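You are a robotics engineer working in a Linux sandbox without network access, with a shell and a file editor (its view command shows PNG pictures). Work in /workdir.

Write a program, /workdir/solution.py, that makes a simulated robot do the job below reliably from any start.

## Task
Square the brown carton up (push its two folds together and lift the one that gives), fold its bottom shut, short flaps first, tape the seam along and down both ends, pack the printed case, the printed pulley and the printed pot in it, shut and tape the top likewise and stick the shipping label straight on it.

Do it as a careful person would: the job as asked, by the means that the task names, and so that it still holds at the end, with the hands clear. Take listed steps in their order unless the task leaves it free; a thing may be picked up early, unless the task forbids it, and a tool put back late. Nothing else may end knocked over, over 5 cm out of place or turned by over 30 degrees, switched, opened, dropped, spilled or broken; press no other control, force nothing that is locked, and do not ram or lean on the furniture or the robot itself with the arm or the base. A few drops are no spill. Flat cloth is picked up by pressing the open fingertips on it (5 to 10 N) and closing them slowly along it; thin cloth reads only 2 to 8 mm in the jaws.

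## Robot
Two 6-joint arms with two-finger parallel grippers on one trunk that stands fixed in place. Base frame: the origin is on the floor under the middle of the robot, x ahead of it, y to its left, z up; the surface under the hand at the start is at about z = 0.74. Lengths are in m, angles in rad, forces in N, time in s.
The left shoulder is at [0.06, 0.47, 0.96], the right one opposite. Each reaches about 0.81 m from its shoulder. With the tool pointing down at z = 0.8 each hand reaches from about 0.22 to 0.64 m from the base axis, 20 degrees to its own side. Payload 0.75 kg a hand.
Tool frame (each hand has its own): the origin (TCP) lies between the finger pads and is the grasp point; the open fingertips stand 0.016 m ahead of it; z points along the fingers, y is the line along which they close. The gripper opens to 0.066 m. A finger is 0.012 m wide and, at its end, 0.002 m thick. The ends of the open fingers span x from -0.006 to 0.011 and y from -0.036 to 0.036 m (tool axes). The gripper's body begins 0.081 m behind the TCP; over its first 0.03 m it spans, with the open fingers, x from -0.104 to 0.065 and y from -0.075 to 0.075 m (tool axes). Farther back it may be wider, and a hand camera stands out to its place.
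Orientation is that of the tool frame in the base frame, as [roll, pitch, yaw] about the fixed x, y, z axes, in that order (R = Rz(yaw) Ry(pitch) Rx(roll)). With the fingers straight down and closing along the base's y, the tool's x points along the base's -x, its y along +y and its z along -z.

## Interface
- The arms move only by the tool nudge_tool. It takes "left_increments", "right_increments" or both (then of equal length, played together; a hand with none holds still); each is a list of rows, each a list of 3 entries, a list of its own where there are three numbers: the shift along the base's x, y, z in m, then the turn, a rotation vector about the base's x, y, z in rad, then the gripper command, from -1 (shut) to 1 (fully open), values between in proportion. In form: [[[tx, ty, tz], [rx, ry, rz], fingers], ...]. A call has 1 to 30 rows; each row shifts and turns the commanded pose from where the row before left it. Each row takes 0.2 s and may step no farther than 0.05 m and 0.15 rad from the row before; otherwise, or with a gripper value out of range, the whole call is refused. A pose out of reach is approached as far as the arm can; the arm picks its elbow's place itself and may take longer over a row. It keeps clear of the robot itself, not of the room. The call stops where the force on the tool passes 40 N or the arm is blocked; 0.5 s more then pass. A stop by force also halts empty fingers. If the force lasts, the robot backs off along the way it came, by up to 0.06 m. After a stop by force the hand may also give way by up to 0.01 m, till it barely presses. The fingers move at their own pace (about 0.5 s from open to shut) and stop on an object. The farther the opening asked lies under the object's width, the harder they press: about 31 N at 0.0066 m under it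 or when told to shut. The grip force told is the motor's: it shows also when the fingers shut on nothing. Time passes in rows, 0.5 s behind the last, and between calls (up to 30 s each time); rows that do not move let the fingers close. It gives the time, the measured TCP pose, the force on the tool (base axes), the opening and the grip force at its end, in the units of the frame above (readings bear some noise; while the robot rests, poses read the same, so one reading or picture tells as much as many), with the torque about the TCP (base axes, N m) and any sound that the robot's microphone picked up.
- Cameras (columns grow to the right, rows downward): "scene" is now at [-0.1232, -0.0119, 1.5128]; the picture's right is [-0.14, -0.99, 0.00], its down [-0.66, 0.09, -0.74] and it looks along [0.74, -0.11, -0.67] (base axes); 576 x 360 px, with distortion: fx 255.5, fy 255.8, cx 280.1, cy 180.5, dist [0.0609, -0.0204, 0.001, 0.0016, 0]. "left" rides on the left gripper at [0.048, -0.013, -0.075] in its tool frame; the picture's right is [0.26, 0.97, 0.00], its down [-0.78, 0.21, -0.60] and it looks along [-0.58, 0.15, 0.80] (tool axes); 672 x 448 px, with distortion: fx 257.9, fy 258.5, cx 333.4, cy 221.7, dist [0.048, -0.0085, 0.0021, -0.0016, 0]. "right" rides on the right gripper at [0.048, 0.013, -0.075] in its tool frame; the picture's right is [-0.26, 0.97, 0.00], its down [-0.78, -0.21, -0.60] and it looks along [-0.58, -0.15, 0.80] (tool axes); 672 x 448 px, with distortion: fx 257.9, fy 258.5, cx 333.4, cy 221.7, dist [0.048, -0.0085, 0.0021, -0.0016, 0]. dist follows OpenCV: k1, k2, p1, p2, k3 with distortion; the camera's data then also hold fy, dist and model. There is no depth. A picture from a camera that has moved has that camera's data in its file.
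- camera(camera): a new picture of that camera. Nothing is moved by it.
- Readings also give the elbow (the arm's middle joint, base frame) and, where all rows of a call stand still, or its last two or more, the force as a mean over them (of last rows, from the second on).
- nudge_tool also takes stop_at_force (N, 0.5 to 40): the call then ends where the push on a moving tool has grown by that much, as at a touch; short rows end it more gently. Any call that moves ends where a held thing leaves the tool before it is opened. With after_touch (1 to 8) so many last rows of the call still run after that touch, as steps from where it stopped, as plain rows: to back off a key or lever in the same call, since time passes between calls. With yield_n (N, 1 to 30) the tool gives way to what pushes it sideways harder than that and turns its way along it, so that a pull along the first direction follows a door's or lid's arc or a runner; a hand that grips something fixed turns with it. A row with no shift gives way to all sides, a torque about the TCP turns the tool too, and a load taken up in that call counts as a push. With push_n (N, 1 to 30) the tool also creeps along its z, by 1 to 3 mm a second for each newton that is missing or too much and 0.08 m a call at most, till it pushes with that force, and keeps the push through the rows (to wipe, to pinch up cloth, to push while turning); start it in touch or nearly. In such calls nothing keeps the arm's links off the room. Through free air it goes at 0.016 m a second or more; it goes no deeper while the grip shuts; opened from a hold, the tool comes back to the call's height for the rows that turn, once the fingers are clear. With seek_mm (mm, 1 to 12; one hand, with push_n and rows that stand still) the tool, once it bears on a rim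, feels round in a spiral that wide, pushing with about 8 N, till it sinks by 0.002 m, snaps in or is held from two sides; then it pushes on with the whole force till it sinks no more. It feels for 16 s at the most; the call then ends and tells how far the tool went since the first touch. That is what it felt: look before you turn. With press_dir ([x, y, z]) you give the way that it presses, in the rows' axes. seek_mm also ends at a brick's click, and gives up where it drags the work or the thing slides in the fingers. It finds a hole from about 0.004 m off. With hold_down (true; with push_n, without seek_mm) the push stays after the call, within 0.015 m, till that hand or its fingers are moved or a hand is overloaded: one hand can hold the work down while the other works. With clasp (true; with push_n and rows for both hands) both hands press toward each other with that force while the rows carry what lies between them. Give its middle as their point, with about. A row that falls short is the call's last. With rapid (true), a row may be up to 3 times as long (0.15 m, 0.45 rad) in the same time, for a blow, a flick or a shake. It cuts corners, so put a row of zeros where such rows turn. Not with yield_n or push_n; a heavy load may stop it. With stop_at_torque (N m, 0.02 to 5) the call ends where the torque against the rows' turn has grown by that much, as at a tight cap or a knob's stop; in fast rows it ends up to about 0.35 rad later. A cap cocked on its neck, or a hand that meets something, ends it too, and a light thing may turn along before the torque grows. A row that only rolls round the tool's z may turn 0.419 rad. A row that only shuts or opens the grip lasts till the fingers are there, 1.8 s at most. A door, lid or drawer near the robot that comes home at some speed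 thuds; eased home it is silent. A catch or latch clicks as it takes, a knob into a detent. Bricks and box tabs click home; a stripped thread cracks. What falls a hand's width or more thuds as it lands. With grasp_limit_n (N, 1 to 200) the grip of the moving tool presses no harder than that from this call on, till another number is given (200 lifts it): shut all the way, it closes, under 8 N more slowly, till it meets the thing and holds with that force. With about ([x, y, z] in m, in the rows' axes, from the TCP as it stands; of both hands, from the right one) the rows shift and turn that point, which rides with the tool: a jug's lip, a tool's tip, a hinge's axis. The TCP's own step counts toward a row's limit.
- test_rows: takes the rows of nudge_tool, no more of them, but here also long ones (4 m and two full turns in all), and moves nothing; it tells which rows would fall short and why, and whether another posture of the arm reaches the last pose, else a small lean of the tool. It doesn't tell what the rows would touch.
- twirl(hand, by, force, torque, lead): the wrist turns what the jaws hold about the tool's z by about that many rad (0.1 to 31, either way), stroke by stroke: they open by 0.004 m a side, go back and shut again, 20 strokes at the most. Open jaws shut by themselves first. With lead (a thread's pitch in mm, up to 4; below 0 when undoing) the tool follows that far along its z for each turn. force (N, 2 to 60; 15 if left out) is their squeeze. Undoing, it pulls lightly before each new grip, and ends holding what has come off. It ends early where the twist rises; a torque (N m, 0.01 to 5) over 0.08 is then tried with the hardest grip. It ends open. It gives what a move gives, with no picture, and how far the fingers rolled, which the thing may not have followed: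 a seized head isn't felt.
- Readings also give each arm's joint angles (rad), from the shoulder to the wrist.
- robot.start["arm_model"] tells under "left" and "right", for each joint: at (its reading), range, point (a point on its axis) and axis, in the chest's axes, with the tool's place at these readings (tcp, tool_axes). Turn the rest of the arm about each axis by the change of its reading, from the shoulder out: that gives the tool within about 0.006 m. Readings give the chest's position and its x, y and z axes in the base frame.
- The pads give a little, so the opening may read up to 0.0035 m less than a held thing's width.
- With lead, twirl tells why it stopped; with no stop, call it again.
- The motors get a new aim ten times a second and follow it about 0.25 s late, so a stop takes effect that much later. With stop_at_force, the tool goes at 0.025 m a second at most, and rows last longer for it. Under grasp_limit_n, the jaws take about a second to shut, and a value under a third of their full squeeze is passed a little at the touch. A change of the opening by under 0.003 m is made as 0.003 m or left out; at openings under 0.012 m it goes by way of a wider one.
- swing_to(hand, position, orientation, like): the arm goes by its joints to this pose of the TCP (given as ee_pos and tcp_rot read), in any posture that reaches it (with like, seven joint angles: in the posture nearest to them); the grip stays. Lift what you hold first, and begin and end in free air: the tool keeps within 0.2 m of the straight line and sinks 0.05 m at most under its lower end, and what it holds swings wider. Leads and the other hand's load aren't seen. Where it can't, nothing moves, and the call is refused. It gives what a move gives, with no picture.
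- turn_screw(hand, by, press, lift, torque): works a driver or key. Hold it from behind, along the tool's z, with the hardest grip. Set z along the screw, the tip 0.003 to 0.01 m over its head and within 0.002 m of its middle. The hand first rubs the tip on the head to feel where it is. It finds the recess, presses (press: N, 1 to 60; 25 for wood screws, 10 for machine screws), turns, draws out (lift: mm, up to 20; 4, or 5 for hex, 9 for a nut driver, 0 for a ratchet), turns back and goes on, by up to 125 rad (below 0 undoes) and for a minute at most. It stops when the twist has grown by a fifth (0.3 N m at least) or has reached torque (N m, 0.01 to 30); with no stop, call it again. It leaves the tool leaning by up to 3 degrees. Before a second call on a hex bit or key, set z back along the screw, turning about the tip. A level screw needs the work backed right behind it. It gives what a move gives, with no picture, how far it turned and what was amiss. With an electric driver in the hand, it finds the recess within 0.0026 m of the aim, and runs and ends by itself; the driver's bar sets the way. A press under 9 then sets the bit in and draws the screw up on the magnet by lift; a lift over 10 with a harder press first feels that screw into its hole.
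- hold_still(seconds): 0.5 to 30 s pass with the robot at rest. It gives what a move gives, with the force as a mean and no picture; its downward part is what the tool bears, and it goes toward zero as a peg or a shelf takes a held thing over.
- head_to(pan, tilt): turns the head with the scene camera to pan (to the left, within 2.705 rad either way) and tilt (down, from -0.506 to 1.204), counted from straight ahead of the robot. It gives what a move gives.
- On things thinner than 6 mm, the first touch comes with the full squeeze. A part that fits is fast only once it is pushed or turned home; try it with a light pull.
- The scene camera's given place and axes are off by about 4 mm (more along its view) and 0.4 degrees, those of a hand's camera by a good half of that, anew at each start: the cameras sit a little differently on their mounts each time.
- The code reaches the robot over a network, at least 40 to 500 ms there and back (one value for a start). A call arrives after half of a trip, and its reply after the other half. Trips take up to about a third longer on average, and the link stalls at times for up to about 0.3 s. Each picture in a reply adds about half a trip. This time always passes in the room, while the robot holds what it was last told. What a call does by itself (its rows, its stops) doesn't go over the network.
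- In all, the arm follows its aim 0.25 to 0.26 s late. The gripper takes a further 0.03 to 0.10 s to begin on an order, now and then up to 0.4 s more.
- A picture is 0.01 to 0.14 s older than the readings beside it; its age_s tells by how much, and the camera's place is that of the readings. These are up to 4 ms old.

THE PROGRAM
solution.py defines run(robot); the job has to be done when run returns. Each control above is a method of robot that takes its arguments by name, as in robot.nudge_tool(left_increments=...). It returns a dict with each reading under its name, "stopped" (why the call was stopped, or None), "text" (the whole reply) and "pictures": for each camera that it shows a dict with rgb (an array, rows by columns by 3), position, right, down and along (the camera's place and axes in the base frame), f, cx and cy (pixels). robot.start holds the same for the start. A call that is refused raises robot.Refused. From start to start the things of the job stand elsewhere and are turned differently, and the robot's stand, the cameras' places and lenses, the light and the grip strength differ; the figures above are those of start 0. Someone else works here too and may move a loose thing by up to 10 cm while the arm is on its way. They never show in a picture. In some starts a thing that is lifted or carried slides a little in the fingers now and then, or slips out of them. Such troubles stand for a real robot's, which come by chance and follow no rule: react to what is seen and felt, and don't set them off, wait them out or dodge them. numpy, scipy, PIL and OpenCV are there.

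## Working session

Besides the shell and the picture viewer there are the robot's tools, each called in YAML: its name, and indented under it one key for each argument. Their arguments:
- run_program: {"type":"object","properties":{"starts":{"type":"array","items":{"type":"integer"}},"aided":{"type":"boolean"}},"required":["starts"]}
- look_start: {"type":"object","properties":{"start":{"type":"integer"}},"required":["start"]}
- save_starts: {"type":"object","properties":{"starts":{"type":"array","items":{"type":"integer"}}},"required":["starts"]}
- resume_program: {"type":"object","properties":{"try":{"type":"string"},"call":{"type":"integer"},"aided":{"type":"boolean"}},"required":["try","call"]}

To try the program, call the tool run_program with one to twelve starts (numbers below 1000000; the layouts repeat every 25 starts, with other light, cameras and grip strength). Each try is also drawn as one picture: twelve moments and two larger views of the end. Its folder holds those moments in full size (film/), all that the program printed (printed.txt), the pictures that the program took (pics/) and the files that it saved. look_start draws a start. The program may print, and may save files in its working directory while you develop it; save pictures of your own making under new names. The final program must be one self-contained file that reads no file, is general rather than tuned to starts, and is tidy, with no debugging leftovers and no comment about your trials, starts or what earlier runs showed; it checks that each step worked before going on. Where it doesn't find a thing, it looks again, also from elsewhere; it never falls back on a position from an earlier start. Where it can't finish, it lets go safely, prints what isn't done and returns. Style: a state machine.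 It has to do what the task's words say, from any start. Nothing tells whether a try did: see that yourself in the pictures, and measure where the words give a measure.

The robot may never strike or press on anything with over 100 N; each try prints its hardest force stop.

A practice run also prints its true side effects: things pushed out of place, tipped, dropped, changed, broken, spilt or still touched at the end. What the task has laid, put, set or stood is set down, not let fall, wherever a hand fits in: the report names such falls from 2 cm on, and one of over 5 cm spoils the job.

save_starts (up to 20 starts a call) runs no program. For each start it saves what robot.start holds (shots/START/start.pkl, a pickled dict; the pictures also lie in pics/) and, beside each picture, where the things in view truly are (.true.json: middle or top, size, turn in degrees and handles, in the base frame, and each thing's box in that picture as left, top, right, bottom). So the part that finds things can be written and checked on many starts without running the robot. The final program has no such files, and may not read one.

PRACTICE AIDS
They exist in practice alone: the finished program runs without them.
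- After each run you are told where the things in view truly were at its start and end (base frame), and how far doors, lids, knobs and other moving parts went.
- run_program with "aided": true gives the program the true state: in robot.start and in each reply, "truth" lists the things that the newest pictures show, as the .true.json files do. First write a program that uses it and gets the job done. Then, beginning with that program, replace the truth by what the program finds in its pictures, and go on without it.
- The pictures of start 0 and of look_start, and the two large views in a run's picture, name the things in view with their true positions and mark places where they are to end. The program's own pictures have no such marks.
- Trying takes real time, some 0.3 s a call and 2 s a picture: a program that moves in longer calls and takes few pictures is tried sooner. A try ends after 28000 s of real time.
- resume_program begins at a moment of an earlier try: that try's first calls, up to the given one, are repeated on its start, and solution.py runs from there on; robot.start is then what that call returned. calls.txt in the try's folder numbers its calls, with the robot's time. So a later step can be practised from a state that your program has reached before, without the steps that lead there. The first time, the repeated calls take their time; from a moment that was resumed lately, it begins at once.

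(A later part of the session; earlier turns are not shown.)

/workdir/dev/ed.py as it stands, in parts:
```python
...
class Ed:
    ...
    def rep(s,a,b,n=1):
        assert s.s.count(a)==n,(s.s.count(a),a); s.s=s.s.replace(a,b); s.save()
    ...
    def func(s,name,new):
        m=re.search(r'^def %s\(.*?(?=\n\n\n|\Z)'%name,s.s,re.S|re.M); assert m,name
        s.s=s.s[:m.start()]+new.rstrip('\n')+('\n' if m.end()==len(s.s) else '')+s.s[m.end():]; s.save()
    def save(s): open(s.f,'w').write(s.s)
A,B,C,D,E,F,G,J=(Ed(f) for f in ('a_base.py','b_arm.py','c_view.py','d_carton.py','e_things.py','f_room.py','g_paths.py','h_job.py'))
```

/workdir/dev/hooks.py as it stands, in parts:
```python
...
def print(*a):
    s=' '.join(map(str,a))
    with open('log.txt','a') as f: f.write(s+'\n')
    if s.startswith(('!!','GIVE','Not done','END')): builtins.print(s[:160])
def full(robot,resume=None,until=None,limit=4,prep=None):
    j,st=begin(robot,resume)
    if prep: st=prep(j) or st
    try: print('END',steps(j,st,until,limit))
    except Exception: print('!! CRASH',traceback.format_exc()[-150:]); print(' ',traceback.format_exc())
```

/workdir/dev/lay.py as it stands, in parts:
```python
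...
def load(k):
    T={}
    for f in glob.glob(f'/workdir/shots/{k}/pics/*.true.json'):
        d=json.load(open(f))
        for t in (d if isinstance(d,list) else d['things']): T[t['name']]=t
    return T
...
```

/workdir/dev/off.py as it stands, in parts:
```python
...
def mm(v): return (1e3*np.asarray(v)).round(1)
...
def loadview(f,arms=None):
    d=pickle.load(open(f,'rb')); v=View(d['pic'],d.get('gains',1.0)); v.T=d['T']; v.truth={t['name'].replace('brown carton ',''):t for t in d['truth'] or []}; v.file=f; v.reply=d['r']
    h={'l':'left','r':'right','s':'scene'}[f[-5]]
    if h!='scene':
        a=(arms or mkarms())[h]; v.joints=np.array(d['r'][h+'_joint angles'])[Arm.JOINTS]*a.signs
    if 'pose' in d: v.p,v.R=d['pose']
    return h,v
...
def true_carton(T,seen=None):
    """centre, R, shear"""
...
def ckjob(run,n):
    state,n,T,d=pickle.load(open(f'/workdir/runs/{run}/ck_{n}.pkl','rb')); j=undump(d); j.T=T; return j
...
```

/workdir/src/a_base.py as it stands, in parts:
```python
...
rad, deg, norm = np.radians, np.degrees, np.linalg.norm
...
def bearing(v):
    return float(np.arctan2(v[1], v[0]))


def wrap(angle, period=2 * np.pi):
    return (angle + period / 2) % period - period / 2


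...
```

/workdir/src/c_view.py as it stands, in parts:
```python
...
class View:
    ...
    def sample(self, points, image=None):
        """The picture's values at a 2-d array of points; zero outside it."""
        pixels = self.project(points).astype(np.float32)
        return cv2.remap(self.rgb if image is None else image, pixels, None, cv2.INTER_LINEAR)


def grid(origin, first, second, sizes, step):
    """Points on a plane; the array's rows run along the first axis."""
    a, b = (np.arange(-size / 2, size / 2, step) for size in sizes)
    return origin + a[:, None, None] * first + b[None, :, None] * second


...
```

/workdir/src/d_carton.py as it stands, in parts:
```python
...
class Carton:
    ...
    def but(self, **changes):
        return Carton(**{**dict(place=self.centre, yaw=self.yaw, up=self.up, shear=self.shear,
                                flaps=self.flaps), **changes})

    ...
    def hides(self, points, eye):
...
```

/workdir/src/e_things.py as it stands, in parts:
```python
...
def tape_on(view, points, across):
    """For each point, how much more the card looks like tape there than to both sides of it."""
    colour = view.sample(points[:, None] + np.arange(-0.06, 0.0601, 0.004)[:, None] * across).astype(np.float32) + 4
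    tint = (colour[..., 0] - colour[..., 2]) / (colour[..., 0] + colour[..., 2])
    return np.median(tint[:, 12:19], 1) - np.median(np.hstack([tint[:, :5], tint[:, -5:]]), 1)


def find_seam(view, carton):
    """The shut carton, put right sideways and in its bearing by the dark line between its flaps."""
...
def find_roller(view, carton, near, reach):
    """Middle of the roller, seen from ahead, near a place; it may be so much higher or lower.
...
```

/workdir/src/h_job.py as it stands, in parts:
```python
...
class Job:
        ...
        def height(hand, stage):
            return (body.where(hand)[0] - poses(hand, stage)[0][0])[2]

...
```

```bash
cd /workdir; cat src/d_carton.py src/f_room.py; sed -n 1,75p src/c_view.py
```

```text
# ---------------------------------------------------------------- the carton

class Carton:
    """Where the carton is and how it is folded.

    Its axes: u along its length, v from bottom to top, w from the front wall to the back wall.
    `shear` is the angle between the walls; `flaps` holds how far the short and the long flaps
    are folded in, at the bottom and at the top.
    """
    LENGTH, WIDTH, BOARD = 0.22, 0.15, 0.0035       # inside, and the board's thickness
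    SHORT_HINGE, LONG_HINGE, FLAP = 0.0465, 0.0505, 0.0755

    def __init__(self, place, yaw, up, shear=90, flaps=((0, 0), (0, 0))):
        """up: 0 lying on its front wall, -1 bottom up, 1 top up."""
        self.yaw, self.up, self.shear, self.flaps = yaw, up, shear, flaps
        self.u = heading(yaw)
        self.n = np.cross(Z, self.u)
        self.v = up * Z if up else self.n
        self.w = np.cross(self.u, self.v)
        self.R = np.column_stack([self.u, self.v, self.w])
        self.rise = self.u * np.cos(rad(shear)) + self.w * np.sin(rad(shear))       # along the short walls
        if not up:
            height = self.WIDTH / 2 * np.sin(rad(shear)) + self.BOARD
        else:
            height = self.LONG_HINGE + (self.BOARD if flaps[up < 0][1] > 45 else self.FLAP)
        self.centre = vec(place[0], place[1], TABLE + height)
        self.foot = vec(place[0], place[1], TABLE)
        self.lid = self.centre + (self.LONG_HINGE + self.BOARD) * Z
        self.top = self.lid[2] + self.FLAP * np.cos(rad(min(flaps[up > 0])))
        self.track = np.column_stack([-self.u, self.n, Z])      # the tape's axes: ahead, across and up

    def but(self, **changes):
        return Carton(**{**dict(place=self.centre, yaw=self.yaw, up=self.up, shear=self.shear,
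                                flaps=self.flaps), **changes})

    def folded(self, short, long):
        """The same carton with the flaps of its upper end folded so far."""
        flaps = list(self.flaps)
        flaps[self.up > 0] = short, long
        return self.but(flaps=tuple(flaps))

    def panels(self):
        """Outer faces of walls and flaps, each as a corner, two sides and whether it is a flap."""
        corner = self.centre - self.LENGTH / 2 * self.u - self.WIDTH / 2 * self.rise
        panels = []
        for k, side in enumerate((self.LENGTH * self.u, self.WIDTH * self.rise,
                                  -self.LENGTH * self.u, -self.WIDTH * self.rise)):
            along = unit(side)
            out = np.cross(self.v, along)
            hinge = (self.LONG_HINGE, self.SHORT_HINGE)[k % 2]
            panels.append((corner + self.BOARD * out - hinge * self.v, side, 2 * hinge * self.v, False))
            for end, angles in zip((-self.v, self.v), self.flaps):
                a = rad(angles[1 - k % 2])
                face = out * np.cos(a) + end * np.sin(a)
                panels.append((corner + hinge * end + self.BOARD * face + 0.003 * along, side - 0.006 * along,
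                               self.FLAP * (end * np.cos(a) - out * np.sin(a)), True))
            corner = corner + side
        return panels

    def edges(self, spacing=0.012):
        """Points on the edges that show in pictures, and the edges' directions."""
        points, directions = [], []
        for corner, a, b, flap in self.panels():
            lines = [(corner, b), (corner + a, b)]
            if flap:
                lines.append((corner + b, a))
                if abs(unit(b) @ self.v) < 0.8:
                    lines.append((corner, a))
            for start, side in lines:
                count = int(norm(side) / spacing)
                points.append(start + np.outer((np.arange(count) + 0.5) / count, side))
                directions.append(np.tile(unit(side), (count, 1)))
        return np.vstack(points), np.vstack(directions)

    def outline(self):
        """Points round the carton where it meets the table."""
        half = (self.LENGTH / 2 + self.WIDTH / 2 * abs(np.cos(rad(self.shear))) + self.BOARD,
                self.WIDTH / 2 + self.BOARD if self.up else self.LONG_HINGE + self.FLAP)
        line, ends = np.linspace(-1, 1, 9), np.repeat([-1, 1], 9)
        ring = np.vstack([np.column_stack([np.tile(line, 2), ends]), np.column_stack([ends, np.tile(line, 2)])])
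        return self.foot + ring * half @ np.array([self.u, self.n])

    def hides(self, points, eye):
        hidden = np.zeros(len(points), bool)
        sight = eye - points
        for corner, a, b, _ in self.panels():
            normal = unit(np.cross(a, b))
            f = (corner - points) @ normal / (sight @ normal + 1e-9)
            hit = points + f[:, None] * sight - corner
            hidden |= ((f * norm(sight, axis=1) > 0.002) & (f < 1)
                       & (np.abs(hit @ unit(a) - norm(a) / 2) < norm(a) / 2 + 0.002)
                       & (np.abs(hit @ unit(b) - norm(b) / 2) < norm(b) / 2 - 0.001))
        return hidden


def support(views, carton, shifts=np.zeros((1, 3)), spacing=0.012):
    """How strongly the pictures show the carton's edges, for each shift of the carton."""
    points, directions = carton.edges(spacing)
    total, count = 0.0, 0.0
    for view in views:
        seen = ~carton.hides(points, view.p) & ((points - view.p) @ view.R[:, 2] > 0.05)
        if not seen.any():
            continue
        along = view.project(points[seen] + 0.001 * directions[seen]) - view.project(points[seen])
        along /= norm(along, axis=1, keepdims=True) + 1e-9
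        slope = view.sample(points[seen] + shifts[:, None], view.slope)
        across = np.abs(slope[..., 0] * along[:, 1] - slope[..., 1] * along[:, 0])
        askew = np.abs(slope[..., 0] * along[:, 0] + slope[..., 1] * along[:, 1])
        clear = np.maximum(across - askew, 0)
        total += (clear / (clear + 0.08) + 0.2 * (1 - slope[..., 2])).sum(1)
        count += seen.sum()
    return total / max(count, 1)


def search(views, guess, reach, swing, step=0.003, spacing=0.012):
    """The carton near a guess, within so many metres and degrees; and its support."""
    shifts = grid(np.zeros(3), X, Y, np.broadcast_to(2 * np.array(reach) + 1e-6, 2), step).reshape(-1, 3)
    best = (-1, guess)
    for angle in np.arange(-rad(swing), rad(swing) + 1e-6, step / 0.13):
        carton = guess.but(yaw=guess.yaw + angle)
        scores = support(views, carton, shifts, spacing)
        if scores.max() > best[0]:
            best = scores.max(), carton.but(place=carton.centre + shifts[scores.argmax()])
    return best[::-1]


def strongest(found):
    return max(found, key=lambda pair: pair[1])


def locate(views, guess, reach=0.03, swing=10, shears=(0,)):
    """As search, but finely; and the shear may differ from the guess by one of these angles."""
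    if reach > 0.05:
        guess, reach, swing = search(views, guess, reach, swing, 0.006, 0.02)[0], 0.015, 6
    rough = strongest(search(views, guess.but(shear=guess.shear + s), reach, swing) for s in shears)[0]
    return strongest(search(views, rough.but(shear=rough.shear + s), 0.003, 1.5, 0.001)
                     for s in ((-3, -1.5, 0, 1.5, 3) if len(shears) > 1 else (0,)))


def find_flat_carton(view):
    """The flat carton: a plain brown oblong on the grained table. Its slots tell which way round it lies."""
    step = 0.005
    points = grid(vec(0.48, 0, TABLE + 0.01), X, Y, (0.8, 1.1), step)
    shade = np.log(view.sample(points).astype(np.float32) + 8)
    grain = np.abs(cv2.Laplacian(shade[..., 2], cv2.CV_32F))
    brown = (shade[..., 0] - shade[..., 2] > 0.3) & (shade[..., 0] > np.log(80))
    tint = shade[..., 0] - 2 * shade[..., 2]
    likely = brown * (np.clip(1 - grain / 0.06, 0, 1) + np.clip((tint - np.median(tint[brown])) / 0.2, -1, 1))
    cells, best = grid(np.zeros(3), X, Y, (0.505, 0.505), step) + step / 2, (-np.inf,)
    for yaw in np.arange(0, np.pi, rad(3)):
        outside = (np.abs(cells @ about_z(yaw)) - (0.185, 0.126, 1)).max(2)
        scores = cv2.filter2D(likely, -1, 1.0 * (outside < 0) - 0.7 * (np.abs(outside - 0.015) < 0.015),
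                              borderType=cv2.BORDER_CONSTANT)
        if scores.max() > best[0]:
            best = scores.max(), points.reshape(-1, 3)[scores.argmax()], yaw
    return strongest(locate([view], Carton(best[1], yaw, 0, 2), 0.03, 8) for yaw in (best[2], best[2] - np.pi))


# ---------------------------------------------------------------- room to move

def corners(xs, ys, zs):
    return np.array(list(itertools.product(xs, ys, zs)), float)


# Points on the open gripper, in the tool's axes: fingers, rail, camera, motor and wrist.
GRIPPER = np.vstack([corners([0.004], [-0.034, 0.034], [0.016]),
                     corners([-0.009, 0.02], [-0.045, 0.045], [-0.022]),
                     corners([-0.022, 0.022], [-0.075, 0, 0.075], [-0.081, -0.125]),
                     corners([0.065], [-0.025, 0.025], [-0.067, -0.09]),
                     corners([-0.104], [-0.024, 0.024], [-0.105, -0.14]),
                     corners([-0.035, 0.035], [-0.035, 0.035], [-0.17, -0.23])])


class Room:
    """The things to keep clear of, as upright boxes."""

    def __init__(self):
        self.boxes = {}
        self.front = 0.0            # x of the table's front edge
        self.put("trunk", vec(-0.025, 0, 0), 0, (0.4, 1.2), 0.833)

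    def put(self, name, middle, yaw, size, top):
        self.boxes[name] = vec(*middle[:2], 0), about_z(yaw), vec(size[0] / 2, size[1] / 2, top)

    def beside(self, carton):
        """This room with the standing carton in it."""
        room = Room()
        room.boxes = dict(self.boxes)
        room.put("carton", carton.centre, carton.yaw, (0.227, 0.157), carton.top)
        return room

    def covers(self, name, point):
        middle, R, half = self.boxes[name]
        return (np.abs((point - middle) @ R) < half)[:2].all()

    def clearance(self, points, shifts=np.zeros(3), but=()):
        """Least distance of the points from the boxes (up to 5 cm), for each shift of the points."""
        least = np.full(shifts.shape[:-1], 0.05)
        for name, (middle, R, half) in self.boxes.items():
            low = points[points[:, 2] < half[2] + 0.05]
            if name not in but and len(low):
                out = np.abs((low - middle) @ R + (shifts @ R)[..., None, :]) - half
                least = np.minimum(least, np.maximum(np.maximum(out[..., 0], out[..., 1]), out[..., 2]).min(-1))
        return least


def gripper_points(poses):
    return np.vstack([p + GRIPPER @ R.T for p, R in poses])


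# ---------------------------------------------------------------- cameras

class View:
    """An undistorted picture and the pose of its camera."""

    def __init__(self, picture, gains=1.0):
        self.p = np.array(picture["position"], float)
        self.R = Rotation.from_matrix(
            np.column_stack([picture["right"], picture["down"], picture["along"]])).as_matrix()
        self.given = self.p, self.R
        self.focal = vec(picture["f"], picture.get("fy", picture["f"]))
        self.centre = vec(picture["cx"], picture["cy"])
        K = np.eye(3)
        K[:2, :2], K[:2, 2] = np.diag(self.focal), self.centre
        self.raw = cv2.undistort(np.ascontiguousarray(picture["rgb"]), K,
                                 np.array(picture.get("dist", np.zeros(5)), float))
        self.joints = None
        self.develop(gains)

    def develop(self, gains):
        """Takes out the camera's brightness and colour cast, and finds the edges."""
        self.rgb = np.clip(self.raw * gains, 0, 255).astype(np.uint8)
        self.hsv = cv2.cvtColor(self.rgb, cv2.COLOR_RGB2HSV)
        smooth = cv2.GaussianBlur(self.rgb.astype(np.float32), (0, 0), 0.8) + 8
        # the robot is dark and grey, and so is whatever the picture does not cover
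        self.dark = (smooth[..., 0] < 1.3 * smooth[..., 2]) & (smooth.max(2) < 95)
        shade = np.log(smooth @ vec(0.25, 0.35, 0.4).astype(np.float32))
        self.slope = np.dstack([cv2.Sobel(shade, cv2.CV_32F, *order) / 4 for order in ((1, 0), (0, 1))]
                               + [np.ones_like(shade)])
        self.slope[ndimage.binary_dilation(self.dark, iterations=2, border_value=1)] = 0

    def project(self, points):
        local = (points - self.p) @ self.R
        return local[..., :2] / np.maximum(local[..., 2:], 1e-3) * self.focal + self.centre

    def rays(self, pixels):
        flat = (np.asarray(pixels, float) - self.centre) / self.focal
        return np.concatenate([flat, np.ones(flat.shape[:-1] + (1,))], -1) @ self.R.T

    def on_plane(self, pixels, point, normal=Z):
        rays = self.rays(pixels)
        return self.p + rays * ((point - self.p) @ normal / (rays @ normal))[..., None]

    def sample(self, points, image=None):
        """The picture's values at a 2-d array of points; zero outside it."""
        pixels = self.project(points).astype(np.float32)
        return cv2.remap(self.rgb if image is None else image, pixels, None, cv2.INTER_LINEAR)


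def grid(origin, first, second, sizes, step):
    """Points on a plane; the array's rows run along the first axis."""
    a, b = (np.arange(-size / 2, size / 2, step) for size in sizes)
    return origin + a[:, None, None] * first + b[None, :, None] * second


def balance(views):
    """Gains that give the table its usual colour in the pictures of one camera."""
    points = grid(vec(0.48, 0, TABLE), X, Y, (0.36, 0.9), 0.01)
    rgb = np.vstack([view.sample(points, view.raw).reshape(-1, 3) for view in views]).astype(float)
    gains = vec(200, 168, 126) / np.percentile(rgb[(rgb[:, 0] > 1.15 * rgb[:, 2]) & (rgb[:, 0] > 70)], 70, axis=0)
    for view in views:
        view.develop(gains)
    return gains


def grain_marks(view):
    """Marks in the table's grain: their places as seen from this view, and what they look like."""
    points = grid(vec(0.52, 0, TABLE), X, Y, (0.66, 1.4), 0.001)
    grey = cv2.cvtColor(view.sample(points), cv2.COLOR_RGB2GRAY)
    usable = (grey > 70) & (norm(points - view.p, axis=2) < 0.6)
    keys, looks = cv2.SIFT_create(1500, contrastThreshold=0.01).detectAndCompute(
        grey, cv2.erode(usable.astype(np.uint8), np.ones((13, 13))))
    pixels = np.array([key.pt[::-1] for key in keys]).reshape(-1, 2)
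```

```bash
cd /workdir; cat dev/ed.py; cat dev/lt.sh; cat dev/lg.sh; ls /tmp/*.py | head -50; cat /tmp/y.py; python3 - <<'E'
import pickle
d=pickle.load(open('/tmp/sights.pkl','rb')); print(len(d)); print(d[0] if not isinstance(d,dict) else list(d.items())[0])
E
```

```text
import re
class Ed:
    def __init__(s,f): s.f='/workdir/src/'+f; s.s=open(s.f).read()
    def rep(s,a,b,n=1):
        assert s.s.count(a)==n,(s.s.count(a),a); s.s=s.s.replace(a,b); s.save()
    def method(s,name,new):
        m=re.search(r'    def %s\(self.*?(?=\n    def |\n\n\n|\Z)'%name,s.s,re.S); assert m,name
        s.s=s.s[:m.start()]+new.rstrip('\n')+('\n' if m.group().endswith('\n') else '')+s.s[m.end():]; s.save()
    def func(s,name,new):
        m=re.search(r'^def %s\(.*?(?=\n\n\n|\Z)'%name,s.s,re.S|re.M); assert m,name
        s.s=s.s[:m.start()]+new.rstrip('\n')+('\n' if m.end()==len(s.s) else '')+s.s[m.end():]; s.save()
    def save(s): open(s.f,'w').write(s.s)
A,B,C,D,E,F,G,J=(Ed(f) for f in ('a_base.py','b_arm.py','c_view.py','d_carton.py','e_things.py','f_room.py','g_paths.py','h_job.py'))
#!/bin/bash
/workdir/dev/lg.sh $1 $2 $3 130 | grep -v '>>' | sed -E 's/ +/ /g; s/\[ /[/g; s/lean/L/; s/side/S/; s/yaw/Y/; s/piv/P/; s/ lack\[[^]]*\]//; s/ true/ T/' | awk '{printf "%s%s", $0, (NR%2? " || ":"\n")}'; echo
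#!/bin/bash
# lg.sh run from to : log lines whose call number is in range
awk -v a=$2 -v b=$3 '{n=$0; sub(/^[^0-9]*/,"",n); n=n+0; if ($0 ~ /^(#|==|!!|  #)/) cur=n; if (cur>=a && cur<=b) print}' /workdir/runs/$1/log.txt | sed -E 's/ u_z-?0.0[0-9] v_z-?[01].0[0-9]//; s/ None *$//' | cut -c1-${4:-150}
/tmp/a.py
/tmp/b.py
/tmp/c.py
/tmp/e.py
/tmp/e0.py
/tmp/k.py
/tmp/k1.py
/tmp/k2.py
/tmp/k3.py
/tmp/k4.py
/tmp/p.py
/tmp/t.py
/tmp/t1.py
/tmp/t10.py
/tmp/t11.py
/tmp/t12.py
/tmp/t13.py
/tmp/t14.py
/tmp/t15.py
/tmp/t2.py
/tmp/t3.py
/tmp/t4.py
/tmp/t5.py
/tmp/t6.py
/tmp/t7.py
/tmp/t8.py
/tmp/t9.py
/tmp/x.py
/tmp/y.py
def run(robot):
    j,st=begin(robot,('109_start1',141)); b=j.body; arm=b.arms['right']
    class Stop(Exception): pass
    g0=Body.grip
    def grip(b,**k):
        g0(b,**k)
        if k.get('squeeze')==14: raise Stop
    Body.grip=grip
    try: j.take_gun()
    except Stop: pass
    p0,R0=b.goal('right'); j.hold=Hold()
    for h in (0,0.02,0.04,0.06,0.08,0.1,0.12,0.14,0.16,0.18,0.2):
        arm.load=min(2.5,h*100),j.hold.middle
        b.move(right=(p0+h*Z,R0),step=0.012); b.picture('right'); G=b.robot.T['red tape gun']
        builtins.print(h,mm(b.where('right')[0]-p0),G['tilt'],mm(G['centre']),mm(G['handles'][0]),b.width('right'))
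103
{'run': '105_start0', 'n': 140, 'first': True, 'K': {'yaw': np.float64(-0.438470904936626), 'up': -1, 'shear': 88.5, 'flaps': ((90, 90), (0, 0)), 'u': array([ 0.90540191, -0.42455552,  0.        ]), 'n': array([ 0.42455552,  0.90540191, -0.        ]), 'v': array([-0., -0., -1.]), 'w': array([ 0.42455552,  0.90540191, -0.        ]), 'R': array([[ 0.90540191, -0.        ,  0.42455552],
       [-0.42455552, -0.        ,  0.90540191],
       [ 0.        , -1.        , -0.        ]]), 'centre': array([ 0.394997, -0.052003,  0.866   ]), 'foot': array([ 0.394997, -0.052003,  0.74    ]), 'lid': array([ 0.394997, -0.052003,  0.92    ]), 'top': np.float64(0.92), 'track': array([[-0.90540191,  0.42455552,  0.        ],
       [ 0.42455552,  0.90540191,  0.        ],
       [-0.        , -0.        ,  1.        ]])}, 'r': array([ 0.53977867, -0.12247517,  0.95841984]), 'G': array([[ 0.01886952,  0.89763862, -0.44032812],
       [ 0.01061526, -0.44056157, -0.89765963],
       [-0.9997656 ,  0.01226421, -0.01784185]]), 'c': array([ 0.582, -0.146,  1.1  ]), 'e': np.float64(1.305738672538965), 'tool': (array([ 0.56105023, -0.12830076,  1.15688186]), array([[-0.24908903, -0.90497575,  0.34492543],
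       [-0.54325335,  0.42540411,  0.7238143 ],
       [-0.80176708, -0.00708769, -0.5975946 ]])), 'log': '#140 sight [  0 -10   2] -1.08 1.17 None'}
```

```bash
cd /workdir; grep -l "find2\|seam2" /tmp/*.py; for f in $(grep -l "find2" /tmp/*.py); do echo "--- $f"; cat $f; done; for f in $(grep -l "seam2" /tmp/*.py); do echo "--- $f"; cat $f; done; cat dev/off.py | head -60
```

```text
/tmp/a.py
--- /tmp/a.py
exec(open('/workdir/dev/off.py').read())
import re
from PIL import Image
def seam2(view, carton):
    along = np.arange(-0.11, 0.07, 0.003)
    points = carton.lid + along[:, None, None] * carton.u + np.arange(-0.06, 0.0601, 0.0005)[:, None] * carton.n
    rgb = view.sample(points)
    shade, tape = np.log(rgb.astype(np.float32).sum(2) + 20), amber(rgb)
    line = np.clip(np.minimum(np.roll(shade, 6, 1), np.roll(shade, -6, 1)) - shade, 0, 0.4)
    strip = sum(way * np.roll(tape, side * k, 1) for side in (1, -1) for way, ks in ((1, range(36, 48)), (-1, range(48, 60))) for k in ks) / 24
    marks = line + 0.4 * strip
    score, aside, slope = max(
        (marks[np.arange(len(along)), np.rint(120 + (aside + slope * along) / 0.0005).astype(int)].mean(), aside, slope)
        for aside in np.arange(-0.02, 0.0201, 0.0005) for slope in np.arange(-0.14, 0.141, 0.005))
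    return carton.but(place=carton.centre + aside * carton.n, yaw=carton.yaw + slope), score, rgb, tape
ims=[]
for run in sorted(os.listdir('/workdir/runs')):
    if not re.match(r'10[7-9]_',run): continue
    for l in open(f'/workdir/runs/{run}/log.txt'):
        if l.startswith('=='): ck=int(l.split()[1][1:])
        m=re.match(r'#(\d+) seam',l)
        if m:
            h,v=loadview(f'/workdir/runs/{run}/{int(m[1]):03d}_l.pkl'); j=ckjob(run,ck); c,R,th=true_carton(v.T,v.truth); o=f'{run[1:3]}{run[-1]}:{m[1]}'
            r=seam2(v,j.carton)
            for K,s in (find_seam(v,j.carton),r[:2]): o+=' %.0f %.1f %.2f |'%(1e3*(K.centre-c)@K.n,deg(wrap(K.yaw-bearing(R[:,0]),np.pi)),s)
            if r[3].mean()>0.03: print(o); ims.append(np.vstack([cv2.resize(r[2],(120,180)),cv2.resize((255*r[3]).astype(np.uint8),(120,180))[...,None].repeat(3,2)]))
ims=ims[:20]; ims+=[ims[0]*0]*(-len(ims)%10)
Image.fromarray(np.vstack([np.hstack(ims[i:i+10]) for i in range(0,len(ims),10)])).save('/tmp/m.png')
import glob,pickle,sys,time,os
for f in sorted(glob.glob('/workdir/src/*.py')): exec(compile(open(f).read(),f,'exec'))
np.set_printoptions(precision=2,suppress=True,linewidth=200)
def mm(v): return (1e3*np.asarray(v)).round(1)
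MODEL=pickle.load(open('/workdir/shots/0/start.pkl','rb'))['arm_model']
def mkarms():
    A={h:Arm(h,MODEL[h],vec(0,0,0.96)) for h in HANDS}
    for a in A.values(): a.goal=a.q=np.zeros(6)
    return A
def loadview(f,arms=None):
    d=pickle.load(open(f,'rb')); v=View(d['pic'],d.get('gains',1.0)); v.T=d['T']; v.truth={t['name'].replace('brown carton ',''):t for t in d['truth'] or []}; v.file=f; v.reply=d['r']
    h={'l':'left','r':'right','s':'scene'}[f[-5]]
    if h!='scene':
        a=(arms or mkarms())[h]; v.joints=np.array(d['r'][h+'_joint angles'])[Arm.JOINTS]*a.signs
    if 'pose' in d: v.p,v.R=d['pose']
    return h,v
def hsv(v): return cv2.cvtColor(v.rgb,cv2.COLOR_RGB2HSV)
def true_carton(T,seen=None):
    """centre, R, shear"""
    S={k:v for k,v in T.items() if seen is None or k in seen}
    th=S['left wall']['now'] if 'left wall' in S else 180-S['back wall']['now'] if 'back wall' in S else S['right wall']['now'] if 'right wall' in S else 90
    e=vec(np.cos(rad(th)),0,np.sin(rad(th))); P=[];Q=[];D=[];E=[]; f=-0.075*e
    M={'front':(f,0.0505,-X),'back':(f+0.15*e,0.0505,X),'left':(f+0.075*e-0.11*X,0.0465,e),'right':(f+0.075*e+0.11*X,0.0465,-e)}
    for s_,(p,hv,ax) in M.items():
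        for n,sg in (('bottom',-1),('top',1)):
            t=S.get(f'{s_} {n} flap')
            if t: P.append(p+sg*hv*Y); Q.append(t['pivot']); D.append(-sg*ax); E.append(t['axis'])
    if len(P)<2: return None
    for n in ('left wall','back wall'):
        if n in S: D.append(-Y); E.append(S[n]['axis'])
    P,Q,D,E=map(np.array,(P,Q,D,E))
    R=Rotation.align_vectors(np.vstack([Q-Q.mean(0),0.05*E]),np.vstack([P-P.mean(0),0.05*D]))[0].as_matrix()
    return Q.mean(0)-R@P.mean(0),R,th
def overlay(v,c,scale=3,box=None,im=None):
    pts,_=c.edges(0.006); pts=pts[~c.hides(pts,v.p)]
    if im is None: im=cv2.resize(v.rgb,None,fx=scale,fy=scale,interpolation=cv2.INTER_CUBIC)
    for p in (v.project(pts)+0.5)*scale-0.5: cv2.circle(im,(int(round(p[0])),int(round(p[1]))),1,(0,255,255),-1)
    return im if box is None else im[box[1]*scale:box[3]*scale,box[0]*scale:box[2]*scale]
class FakeRobot:
    start=pickle.load(open('/workdir/shots/0/start.pkl','rb'))
def layout_job(k):
    L=pickle.load(open('/workdir/dev/L.pkl','rb'))[k]; T=L['T']; j=Job(FakeRobot()); c,R,th=true_carton(T)
    j.carton=Carton(c,bearing(R[:,0]),0,2); j.room.front,back=L['lim']; j.room.put("leaflet", vec(back + 0.1, 0, 0), 0, (0.2, 1.2), 1.0)
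    g=L['gun'] or (vec(0.42,-0.34,0.769),0.0)
    if 'red tape gun' in T: g=vec(*T['red tape gun']['centre']),rad(T['red tape gun']['yaw'])
    t=T['shipping label']; G=globals(); old=G['find_gun'],G['find_part'],G['find_feeder']
    G['find_gun']=lambda v:g; G['find_part']=lambda v,n,f=0.749:(vec(*T['printed '+n]['centre'][:2],f),rad(T['printed '+n]['yaw'])); G['find_feeder']=lambda v:(vec(*t['centre']),rad(t['yaw']+90),1)
    j.note_things(None); G['find_gun'],G['find_part'],G['find_feeder']=old
    for h in HANDS: j.body.arms[h].goal=j.body.arms[h].resting()
    return j
def undump(o):
    if isinstance(o,tuple) and len(o)==3 and isinstance(o[0],str) and o[0]=='obj':
        x=object.__new__(globals()[o[1]]); x.__dict__.update(undump(o[2])); return x
    if isinstance(o,dict): return {k:undump(v) for k,v in o.items()}
    if isinstance(o,(list,tuple)): return type(o)(undump(v) for v in o)
    return o
def ckjob(run,n):
    state,n,T,d=pickle.load(open(f'/workdir/runs/{run}/ck_{n}.pkl','rb')); j=undump(d); j.T=T; return j
def true_gun(G):
    c=vec(*G['centre']); d=vec(*G['handles'][0])-c
```

```bash
cd /workdir; export OMP_NUM_THREADS=1; python3 - <<'E'
exec(open('/workdir/dev/ed.py').read())
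E.func('amber','''def tint(rgb):
    """How far a colour leans from blue to red: tape more than card."""
    red, _, blue = np.moveaxis(rgb.astype(np.float32) + 4, -1, 0)
    return (red - blue) / (red + blue)


def amber(rgb):
    """1 for tape, 0 for card and for whatever is pale or dark."""
    return np.clip((tint(rgb) - 0.38) / 0.15, 0, 1) * (rgb[..., 1] > 0.4 * rgb[..., 0]) * (rgb[..., 0] > 36)
''')
E.func('tape_on','''def tape_on(view, points, across):
    """For each point, how much more the card looks like tape there than to both sides of it."""
    tints = tint(view.sample(points[:, None] + np.arange(-0.06, 0.0601, 0.004)[:, None] * across))
    return np.median(tints[:, 12:19], 1) - np.median(np.hstack([tints[:, :5], tints[:, -5:]]), 1)
''')
E.func('find_seam','''def find_seam(view, carton):
    """The shut carton, put right sideways and in its bearing by the dark line between its flaps, or the tape on it."""
    along, step = np.arange(-0.11, 0.07, 0.003), 0.0005
    rgb = view.sample(carton.lid + along[:, None, None] * carton.u + step * np.arange(-120, 121)[:, None] * carton.n)
    shade = np.log(rgb.astype(np.float32).sum(2) + 20)
    line = np.clip(np.minimum(np.roll(shade, 6, 1), np.roll(shade, -6, 1)) - shade, 0, 0.4)
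    tints = ndimage.uniform_filter1d(tint(rgb), 12, axis=1)
    strip = sum(np.clip(np.roll(tints, 40 * way, 1) - np.roll(tints, 53 * way, 1), 0, 0.1) for way in (1, -1))
    marks = line + strip
    score, aside, slope = max(
        (marks[np.arange(len(along)), np.rint(120 + (aside + slope * along) / step).astype(int)].mean(), aside, slope)
        for aside in np.arange(-0.02, 0.0201, step) for slope in np.arange(-0.14, 0.141, 0.005))
    return carton.but(place=carton.centre + aside * carton.n, yaw=carton.yaw + slope), score
''')
E.func('find_roller','''def find_roller(view, carton, near, reach):
    """Middle of the roller, seen from ahead, near a place; with `reach`, also at another height.

    Also gives the gun's lean to the left, from the place of the roll over it, and a score.
    """
    step, row = 0.001, 50
    plane = amber(view.sample(grid(near + 0.06 * Z, Z, carton.n, (0.22, 0.16), step)))
    window = np.r_[np.full(6, -1 / 12), np.full(48, 1 / 48), np.full(6, -1 / 12)][None]
    strip = cv2.filter2D(plane, -1, window, borderType=cv2.BORDER_CONSTANT)
    middle = strip[row - 4:row + 25].mean(0).argmax()
    if reach:
        row = 22 + np.cumsum(plane[10:75, max(middle - 12, 0):middle + 12].mean(1) - THR).argmin()
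        middle = strip[row - 4:row + 25].mean(0).argmax()
    roll = strip[row + 80:row + 130].mean(0).argmax()
    return (near + step * ((row - 50) * Z + (middle - 80.5) * carton.n), (roll - middle) * step / 0.106,
            strip[row - 4:row + 25, middle].mean())
''')
E
cat > /tmp/a.py <<'E'
exec(open('/workdir/dev/off.py').read())
import re
for run in sorted(os.listdir('/workdir/runs')):
    if not re.match(r'10[7-9]_',run): continue
    o=run[1:3]+run[-1]+': '
    for l in open(f'/workdir/runs/{run}/log.txt'):
        if l.startswith('=='): ck=int(l.split()[1][1:])
        m=re.match(r'#(\d+) seam',l)
        if m:
            h,v=loadview(f'/workdir/runs/{run}/{int(m[1]):03d}_l.pkl'); j=ckjob(run,ck); c,R,th=true_carton(v.T,v.truth)
            K,s=find_seam(v,j.carton); o+=' %.0f %.1f %.2f |'%(1e3*(K.centre-c)@K.n,deg(wrap(K.yaw-bearing(R[:,0]),np.pi)),s)
    print(o)
D=pickle.load(open('/tmp/sights.pkl','rb'))
for THR in (0.3,0.45):
    out=[]
    for d in D:
        h,v=loadview(f"/workdir/runs/{d['run']}/{d['n']:03d}_l.pkl"); K=object.__new__(Carton); K.__dict__=d['K']
        for dz in (-0.012,0,0.012):
            seen,tilt,sc=find_roller(v,K,d['r']+dz*Z,0.025); out.append(((seen-d['r'])@K.track).tolist()+[tilt,sc])
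    out=np.array(out); print(THR,np.percentile(1e3*out[:,2],(0,2,10,50,90,98,100)),np.percentile(1e3*out[:,1],(0,2,10,50,90,98,100)),np.percentile(out[:,4],(0,2,10,50,90)))
E
python3 /tmp/a.py
```

```text
070:  -5 -0.4 0.39 | -5 0.4 0.24 | -5 0.6 0.23 | -7 -0.7 0.40 |
071:  -3 -0.1 0.40 |
072:  -4 -0.9 0.38 |
073:  4 0.6 0.41 | 5 0.7 0.40 |
074:  -3 0.1 0.38 | -3 0.4 0.27 | -3 0.3 0.24 | -2 0.5 0.25 |
075:  1 0.2 0.35 | -1 0.1 0.36 |
081:  -5 -0.1 0.40 |
082: 
084:  -2 -0.2 0.36 | -3 -0.5 0.40 | -4 -0.7 0.41 |
085: 
086:  -9 -0.0 0.32 |
087:  -6 -1.2 0.39 | -6 -0.5 0.26 |
091:  -4 0.1 0.37 | -6 0.0 0.39 | -6 0.1 0.38 | -6 0.2 0.39 | -6 -0.3 0.20 |
092:  -4 -0.7 0.37 | -5 -0.2 0.36 | -5 -1.0 0.20 | -5 -0.2 0.20 |
095:  -0 -0.1 0.36 |
096:  -11 -0.2 0.38 | -11 -0.2 0.36 |
098:  -4 -0.6 0.38 | -5 -0.8 0.38 | -2 -1.0 0.18 | -3 -0.7 0.17 |
099:  3 0.3 0.37 | 3 0.1 0.39 | 2 0.3 0.35 | 0 0.5 0.21 | 1 1.0 0.21 | 1 0.7 0.20 | 0 0.8 0.20 | 1 1.0 0.21 |
0.3 [-40.  -14.4  -2.   -1.    2.    2.    3. ] [-15.5 -12.5 -10.5  -4.5   2.5   6.5   8.5] [0.21 0.41 0.57 0.66 0.71]
0.45 [-40.    -4.84  -2.     0.     2.     3.     3.  ] [-15.5 -12.5 -10.5  -4.5   2.5   6.5   8.5] [0.32 0.42 0.58 0.66 0.71]
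```

```bash
cd /workdir; export OMP_NUM_THREADS=1; sed -i 's/- THR)/- 0.45)/' src/e_things.py; cat > /tmp/a.py <<'E'
exec(open('/workdir/dev/off.py').read())
from PIL import Image
D=pickle.load(open('/tmp/sights.pkl','rb')); ims=[]
for d in D:
    h,v=loadview(f"/workdir/runs/{d['run']}/{d['n']:03d}_l.pkl"); K=object.__new__(Carton); K.__dict__=d['K']
    o=[(find_roller(v,K,d['r']+dz*Z,0.025)[0]-d['r'])[2] for dz in (-0.012,0,0.012)]
    if np.abs(o).max()>0.005:
        print(d['run'],d['n'],mm(o),mm((d['r']-K.lid)@K.track)); rgb=v.sample(grid(d['r']+0.06*Z,Z,K.n,(0.22,0.16),0.001))[::-1]
        ims.append(np.hstack([rgb,(255*amber(rgb)).astype(np.uint8)[...,None].repeat(3,2)]))
Image.fromarray(np.hstack(ims)).save('/tmp/m.png')
E
python3 /tmp/a.py
```

```text
107_start4 338 [-40. -28.   2.] [-153.4    4.    13.5]
108_start4 376 [-5. -5. -5.] [-151.1  -91.1   75.1]
109_start6 254 [-30. -28.  -1.] [-160.3    4.6   10.3]
```

View /tmp/m.png

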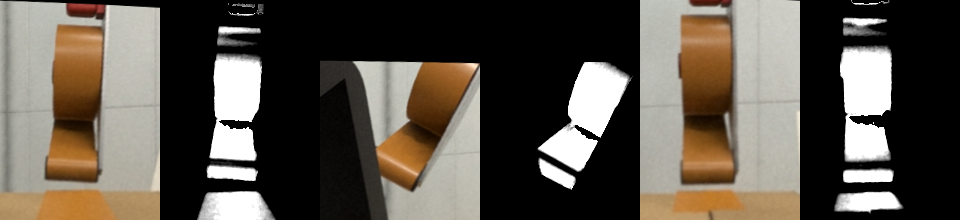

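```bash
cd /workdir; export OMP_NUM_THREADS=1; python3 - <<'E'
exec(open('/workdir/dev/ed.py').read())
E.rep('''    plane = amber(view.sample(grid(near + 0.06 * Z, Z, carton.n, (0.22, 0.16), step)))
''','''    points = grid(near + 0.06 * Z, Z, carton.n, (0.22, 0.16), step)
    plane = amber(view.sample(points)) * ~carton.hides(points[:, 80] - 0.004 * Z, view.p)[:, None]
''')
E
python3 /tmp/a.py; dev/lt.sh 107_start0 135 215
```

```text
== #139 t=290 aim_gun || #140 seam C[396 -53]y-25s88 0.385 T:[400 -50 866] y-25 s88 B94/93/90/90
#141 [-150 35] at[-146 3 35] st0 T[-156 -5 35] L0 S-1 Y2 P38 || #142 sight [0 -7 1] -2.16 1.17
#143 [-150 35] at[-147 1 41] st0 T[-156 2 41] L1 S-0 Y1 P38 || #144 sight [0 -1 -2] 0 1.18
== #144 t=294 tape_first_half || #145 [-150 -38] at[-151 2 -44] st0 T[-160 1 -42] L-2 S1 Y5 P38
#146 [-145 -38] at[-145 1 -38] st0 T[-154 9 -37] L-2 S-0 Y-2 P39 || #147 [-126 -38] at[-125 -1 -37] st0 T[-128 7 -36] L-3 S0 Y-2 P39 rip
#148 [-126 -34] at[-124 -1 -34] st0 T[-130 7 -33] L-2 S0 Y-2 P39 || #149 [-126 -22] at[-123 -1 -19] st0 T[-130 3 -17] L-1 S-0 Y3 P39 rip
#150 [-126 -10] at[-122 1 -7] st0 T[-129 3 -6] L-1 S-0 Y4 P38 || #151 [-126 -4] at[-121 1 -6] st0 T[-128 4 -5] L-1 S-0 Y3 P38
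#152 [-126 0] at[-120 0 -2] st0 T[-127 3 -2] L-1 S-0 Y4 P38 || #153 [-126 4] at[-107 3 9] st0 T[-114 11 10] L-3 S-1 Y-1 P39 rip
#154 [-100 9] at[-89 2 8] st0 T[-93 14 10] L-2 S-1 Y-5 P40 || #155 [-95 12] at[-95 -6 10] st0 T[-109 4 10] L2 S-0 Y-3 P39
#156 sight [0 0 0] -1.08 0.694 || #157 [-70 12] at[-74 -3 10] st-1 T[-87 5 9] L6 S0 Y1 P39
#158 sight [0 4 0] -0.541 0.683 || #159 [-35 12] at[-37 -2 10] st-6 T[-49 7 9] L3 S0 Y5 P39 rip
#160 sight [0 4 0] -0.541 0.724 || #161 [0 12] at[1 -1 8] st-8 T[-10 8 9] L5 S-0 Y8 P40 rip
#162 sight [0 5 0] 0 0.697 || #163 [35 12] at[34 0 8] st-8 T[25 8 10] L8 S-0 Y8 P39 snap rip
#164 sight [0 7 0] -0.541 0.712 || #165 [35 12] at[35 0 8] st-8 T[27 8 10] L8 S-0 Y8 P39
== #165 t=321 tape_second_half || #169 [50 12] at[51 -1 11] st-8 T[49 3 10] L20 S-0 Y7 P39 rip rip
#170 [60 12] at[62 1 13] st-8 T[63 6 11] L32 S-1 Y7 P39 rip || #171 [70 12] at[66 2 16] st-8 T[67 4 11] L43 S-1 Y6 P38
#172 [80 12] at[79 0 15] st-8 T[80 3 12] L43 S-1 Y6 P38 rip || #173 [90 12] at[90 0 16] st-8 T[91 3 11] L43 S-1 Y6 P38
#174 [97 12] at[97 0 16] st-8 T[98 3 12] L43 S-1 Y6 P38 rip || #175 [104 12] at[106 -1 15] st-8 T[106 3 12] L43 S-1 Y6 P38
#176 [111 12] at[117 -1 13] st-8 T[117 2 8] L42 S-1 Y6 P38 || #177 [118 12] at[124 -3 2] st-8 T[126 0 -4] L40 S-1 Y5 P39
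#178 [134 -24] at[140 5 -19] st0 T[123 10 -10] L49 S-2 Y-2 P39 || #179 [130 -24] at[137 4 -26] st0 T[123 6 -21] L47 S-1 Y-1 P38
#180 [126 -24] at[126 1 -24] st0 T[123 2 -27] L43 S-3 Y-5 P37 rip || #181 [126 -22] at[126 -1 -20] st0 T[125 -2 -24] L43 S-5 Y-9 P35
#182 [126 -14] at[126 0 -13] st0 T[123 -1 -17] L44 S-5 Y-10 P35 rip || #183 [126 -30] at[127 2 -24] st0 T[126 1 -29] L44 S-5 Y-9 P35 rip
#184 [126 -44] at[126 1 -38] st0 T[125 1 -43] L45 S-5 Y-8 P35 snap || #185 [144 -44] at[145 0 -46] st0 T[161 -2 -61] L39 S-4 Y-9 P35
#187 off goal[144 0 92] read[142 1 97] T[155 10 87] L25 S-3 Y-3 P40 C[-3 8]y1 || == #187 t=357 put_gun
== #200 t=392 check_tape || #205 see C[395 -50]y-26s88 0.452 
#206 feeder [602 -306 815] 1.41 || #206 tape [19 17 26 27 26 23 1 2 25 25 25 25 25 24 31 24] 
== #206 t=405 fold_long || #210 check [1 0 0] -0.211 0.477 T:[402 -50 866] y-24 s88 B93/93/90/90
#212 far l:lag[-2 0 0] F[-4 7 1] r:lag[-1 1 0] F[-6 -6 -2] T:[402 -50 866] y-24 s88 B93/93/90/90 || #213 far l:lag[-5 1 0] F[-1 -7 16] r:lag[-1 2 0] F[-6 -6 -1] T:[402 -50 866] y-24 s88 B93/93/90/90
Traceback (most recent call last):
  File "/tmp/a.py", line 6, in <module>
    o=[(find_roller(v,K,d['r']+dz*Z,0.025)[0]-d['r'])[2] for dz in (-0.012,0,0.012)]
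        ~~~~~~~~~~~^^^^^^^^^^^^^^^^^^^^^^^
  File "/workdir/src/e_things.py", line 168, in find_roller
    plane = amber(view.sample(points)) * ~carton.hides(points[:, 80] - 0.004 * Z, view.p)[:, None]
                                          ~~~~~~~~~~~~^^^^^^^^^^^^^^^^^^^^^^^^^^^^^^^^^^^
  File "/workdir/src/d_carton.py", line 88, in hides
    for corner, a, b, _ in self.panels():
                           ~~~~~~~~~~~^^
  File "/workdir/src/d_carton.py", line 46, in panels
    corner = self.centre - self.LENGTH / 2 * self.u - self.WIDTH / 2 * self.rise
                                                                       ^^^^^^^^^
AttributeError: 'Carton' object has no attribute 'rise'
```

```bash
cd /workdir; export OMP_NUM_THREADS=1; sed -i "s/K=object.__new__(Carton); K.__dict__=d\['K'\]/k=d['K']; K=Carton(k['centre'],k['yaw'],k['up'],k['shear'],k['flaps'])/" /tmp/a.py; python3 /tmp/a.py; for r in runs/10[6-9]_*; do grep -h " tape \[" $r/log.txt | sed -E "s/ T:.*//; s/ +/ /g; s/^/${r:6:2}${r: -1} /"; done
```

```text
108_start4 376 [-5. -5. -5.] [-151.1  -91.1   75.1]
070 #206 tape [19 17 26 27 26 23 1 2 25 25 25 25 25 24 31 24] 
070 #309 tape [18 17 26 27 26 27 25 3 25 26 25 26 25 25 30 29] 
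070 #412 tape [15 18 24 26 25 27 26 25 25 26 25 25 26 25 28 27] 
070 #641 tape [25 18 26 26 25 26 25 26 25 24 25 25 26 24 27 17] 
073 #206 tape [21 19 26 26 27 27 27 27 26 27 24 25 25 26 30 29] 
073 #428 tape [25 11 27 27 25 27 27 26 26 27 26 27 26 24 29 27] 
074 #198 tape [10 17 26 27 28 29 16 0 0 7 27 26 26 25 29 27] 
074 #299 tape [14 16 28 25 26 27 28 20 1 3 26 26 27 24 29 27] 
074 #401 tape [12 17 27 26 26 27 27 21 -1 4 26 25 26 24 28 27] 
074 #502 tape [14 17 27 26 28 27 26 26 26 27 27 25 25 23 30 28] 
075 #206 tape [16 16 27 25 25 25 27 25 26 25 24 24 24 25 30 26] 
084 #198 tape [17 17 26 27 27 26 26 26 25 26 26 24 25 25 31 28] 
084 #397 tape [ -2 0 0 0 -1 0 -1 0 -1 -10 -1 1 3 -2 1 0] 
084 #512 tape [21 11 25 24 24 25 24 23 25 24 24 25 24 25 23 22] 
086 #224 tape [11 14 29 25 25 26 25 25 25 26 25 24 25 24 30 28] 
087 #229 tape [ 0 0 25 25 25 25 25 24 25 24 0 0 -1 0 0 0] 
087 #336 tape [18 18 25 25 25 25 25 24 24 23 25 24 24 24 31 27] 
091 #209 tape [-14 -15 0 0 0 0 0 0 0 0 0 0 0 1 1 0] 
091 #288 tape [22 25 0 0 0 0 0 0 0 0 0 0 0 1 2 0] 
091 #367 tape [23 23 0 -1 0 0 0 0 0 0 0 0 0 2 2 -1] 
091 #474 tape [22 24 27 26 26 26 26 26 26 25 25 25 25 25 4 1] 
092 #208 tape [22 20 -1 1 1 1 4 10 5 0 -1 1 1 0 0 1] 
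092 #316 tape [23 20 27 26 25 25 25 26 25 24 24 24 24 24 4 0] 
092 #394 tape [23 21 27 25 25 25 24 25 25 25 23 24 24 25 9 1] 
096 #210 tape [18 17 29 26 27 27 1 0 -1 0 0 -1 0 -1 1 0] 
096 #323 tape [ 8 14 29 26 26 26 26 26 26 26 25 25 24 26 28 27] 
098 #232 tape [16 16 26 25 25 26 25 25 25 24 24 25 24 24 32 28] 
098 #482 tape [18 -1 17 25 24 24 23 24 24 23 23 23 23 22 24 23] 
098 #593 tape [ 7 0 17 25 24 24 23 24 23 23 23 23 23 22 24 23] 
098 #696 tape [ 9 13 12 25 25 24 24 23 23 23 23 23 23 24 25 23] 
099 #179 tape [19 19 25 1 0 0 0 -1 0 -1 1 -1 1 0 1 2] 
099 #283 tape [20 21 27 28 28 27 25 25 26 26 26 26 25 26 31 31] 
099 #521 tape [20 14 25 28 27 29 28 27 25 27 25 25 27 23 23 4] 
099 #622 tape [29 20 25 27 28 28 25 29 27 27 25 26 25 26 18 3] 
099 #755 tape [24 18 25 28 28 26 28 26 26 28 27 25 27 26 25 4] 
099 #860 tape [26 17 27 27 27 27 26 27 28 28 25 26 24 28 23 1] 
099 #965 tape [28 17 27 29 26 27 27 27 27 27 30 26 24 27 25 1] 
099 #1045 tape [21 19 28 28 27 29 28 27 26 29 27 26 24 26 23 1] 
```

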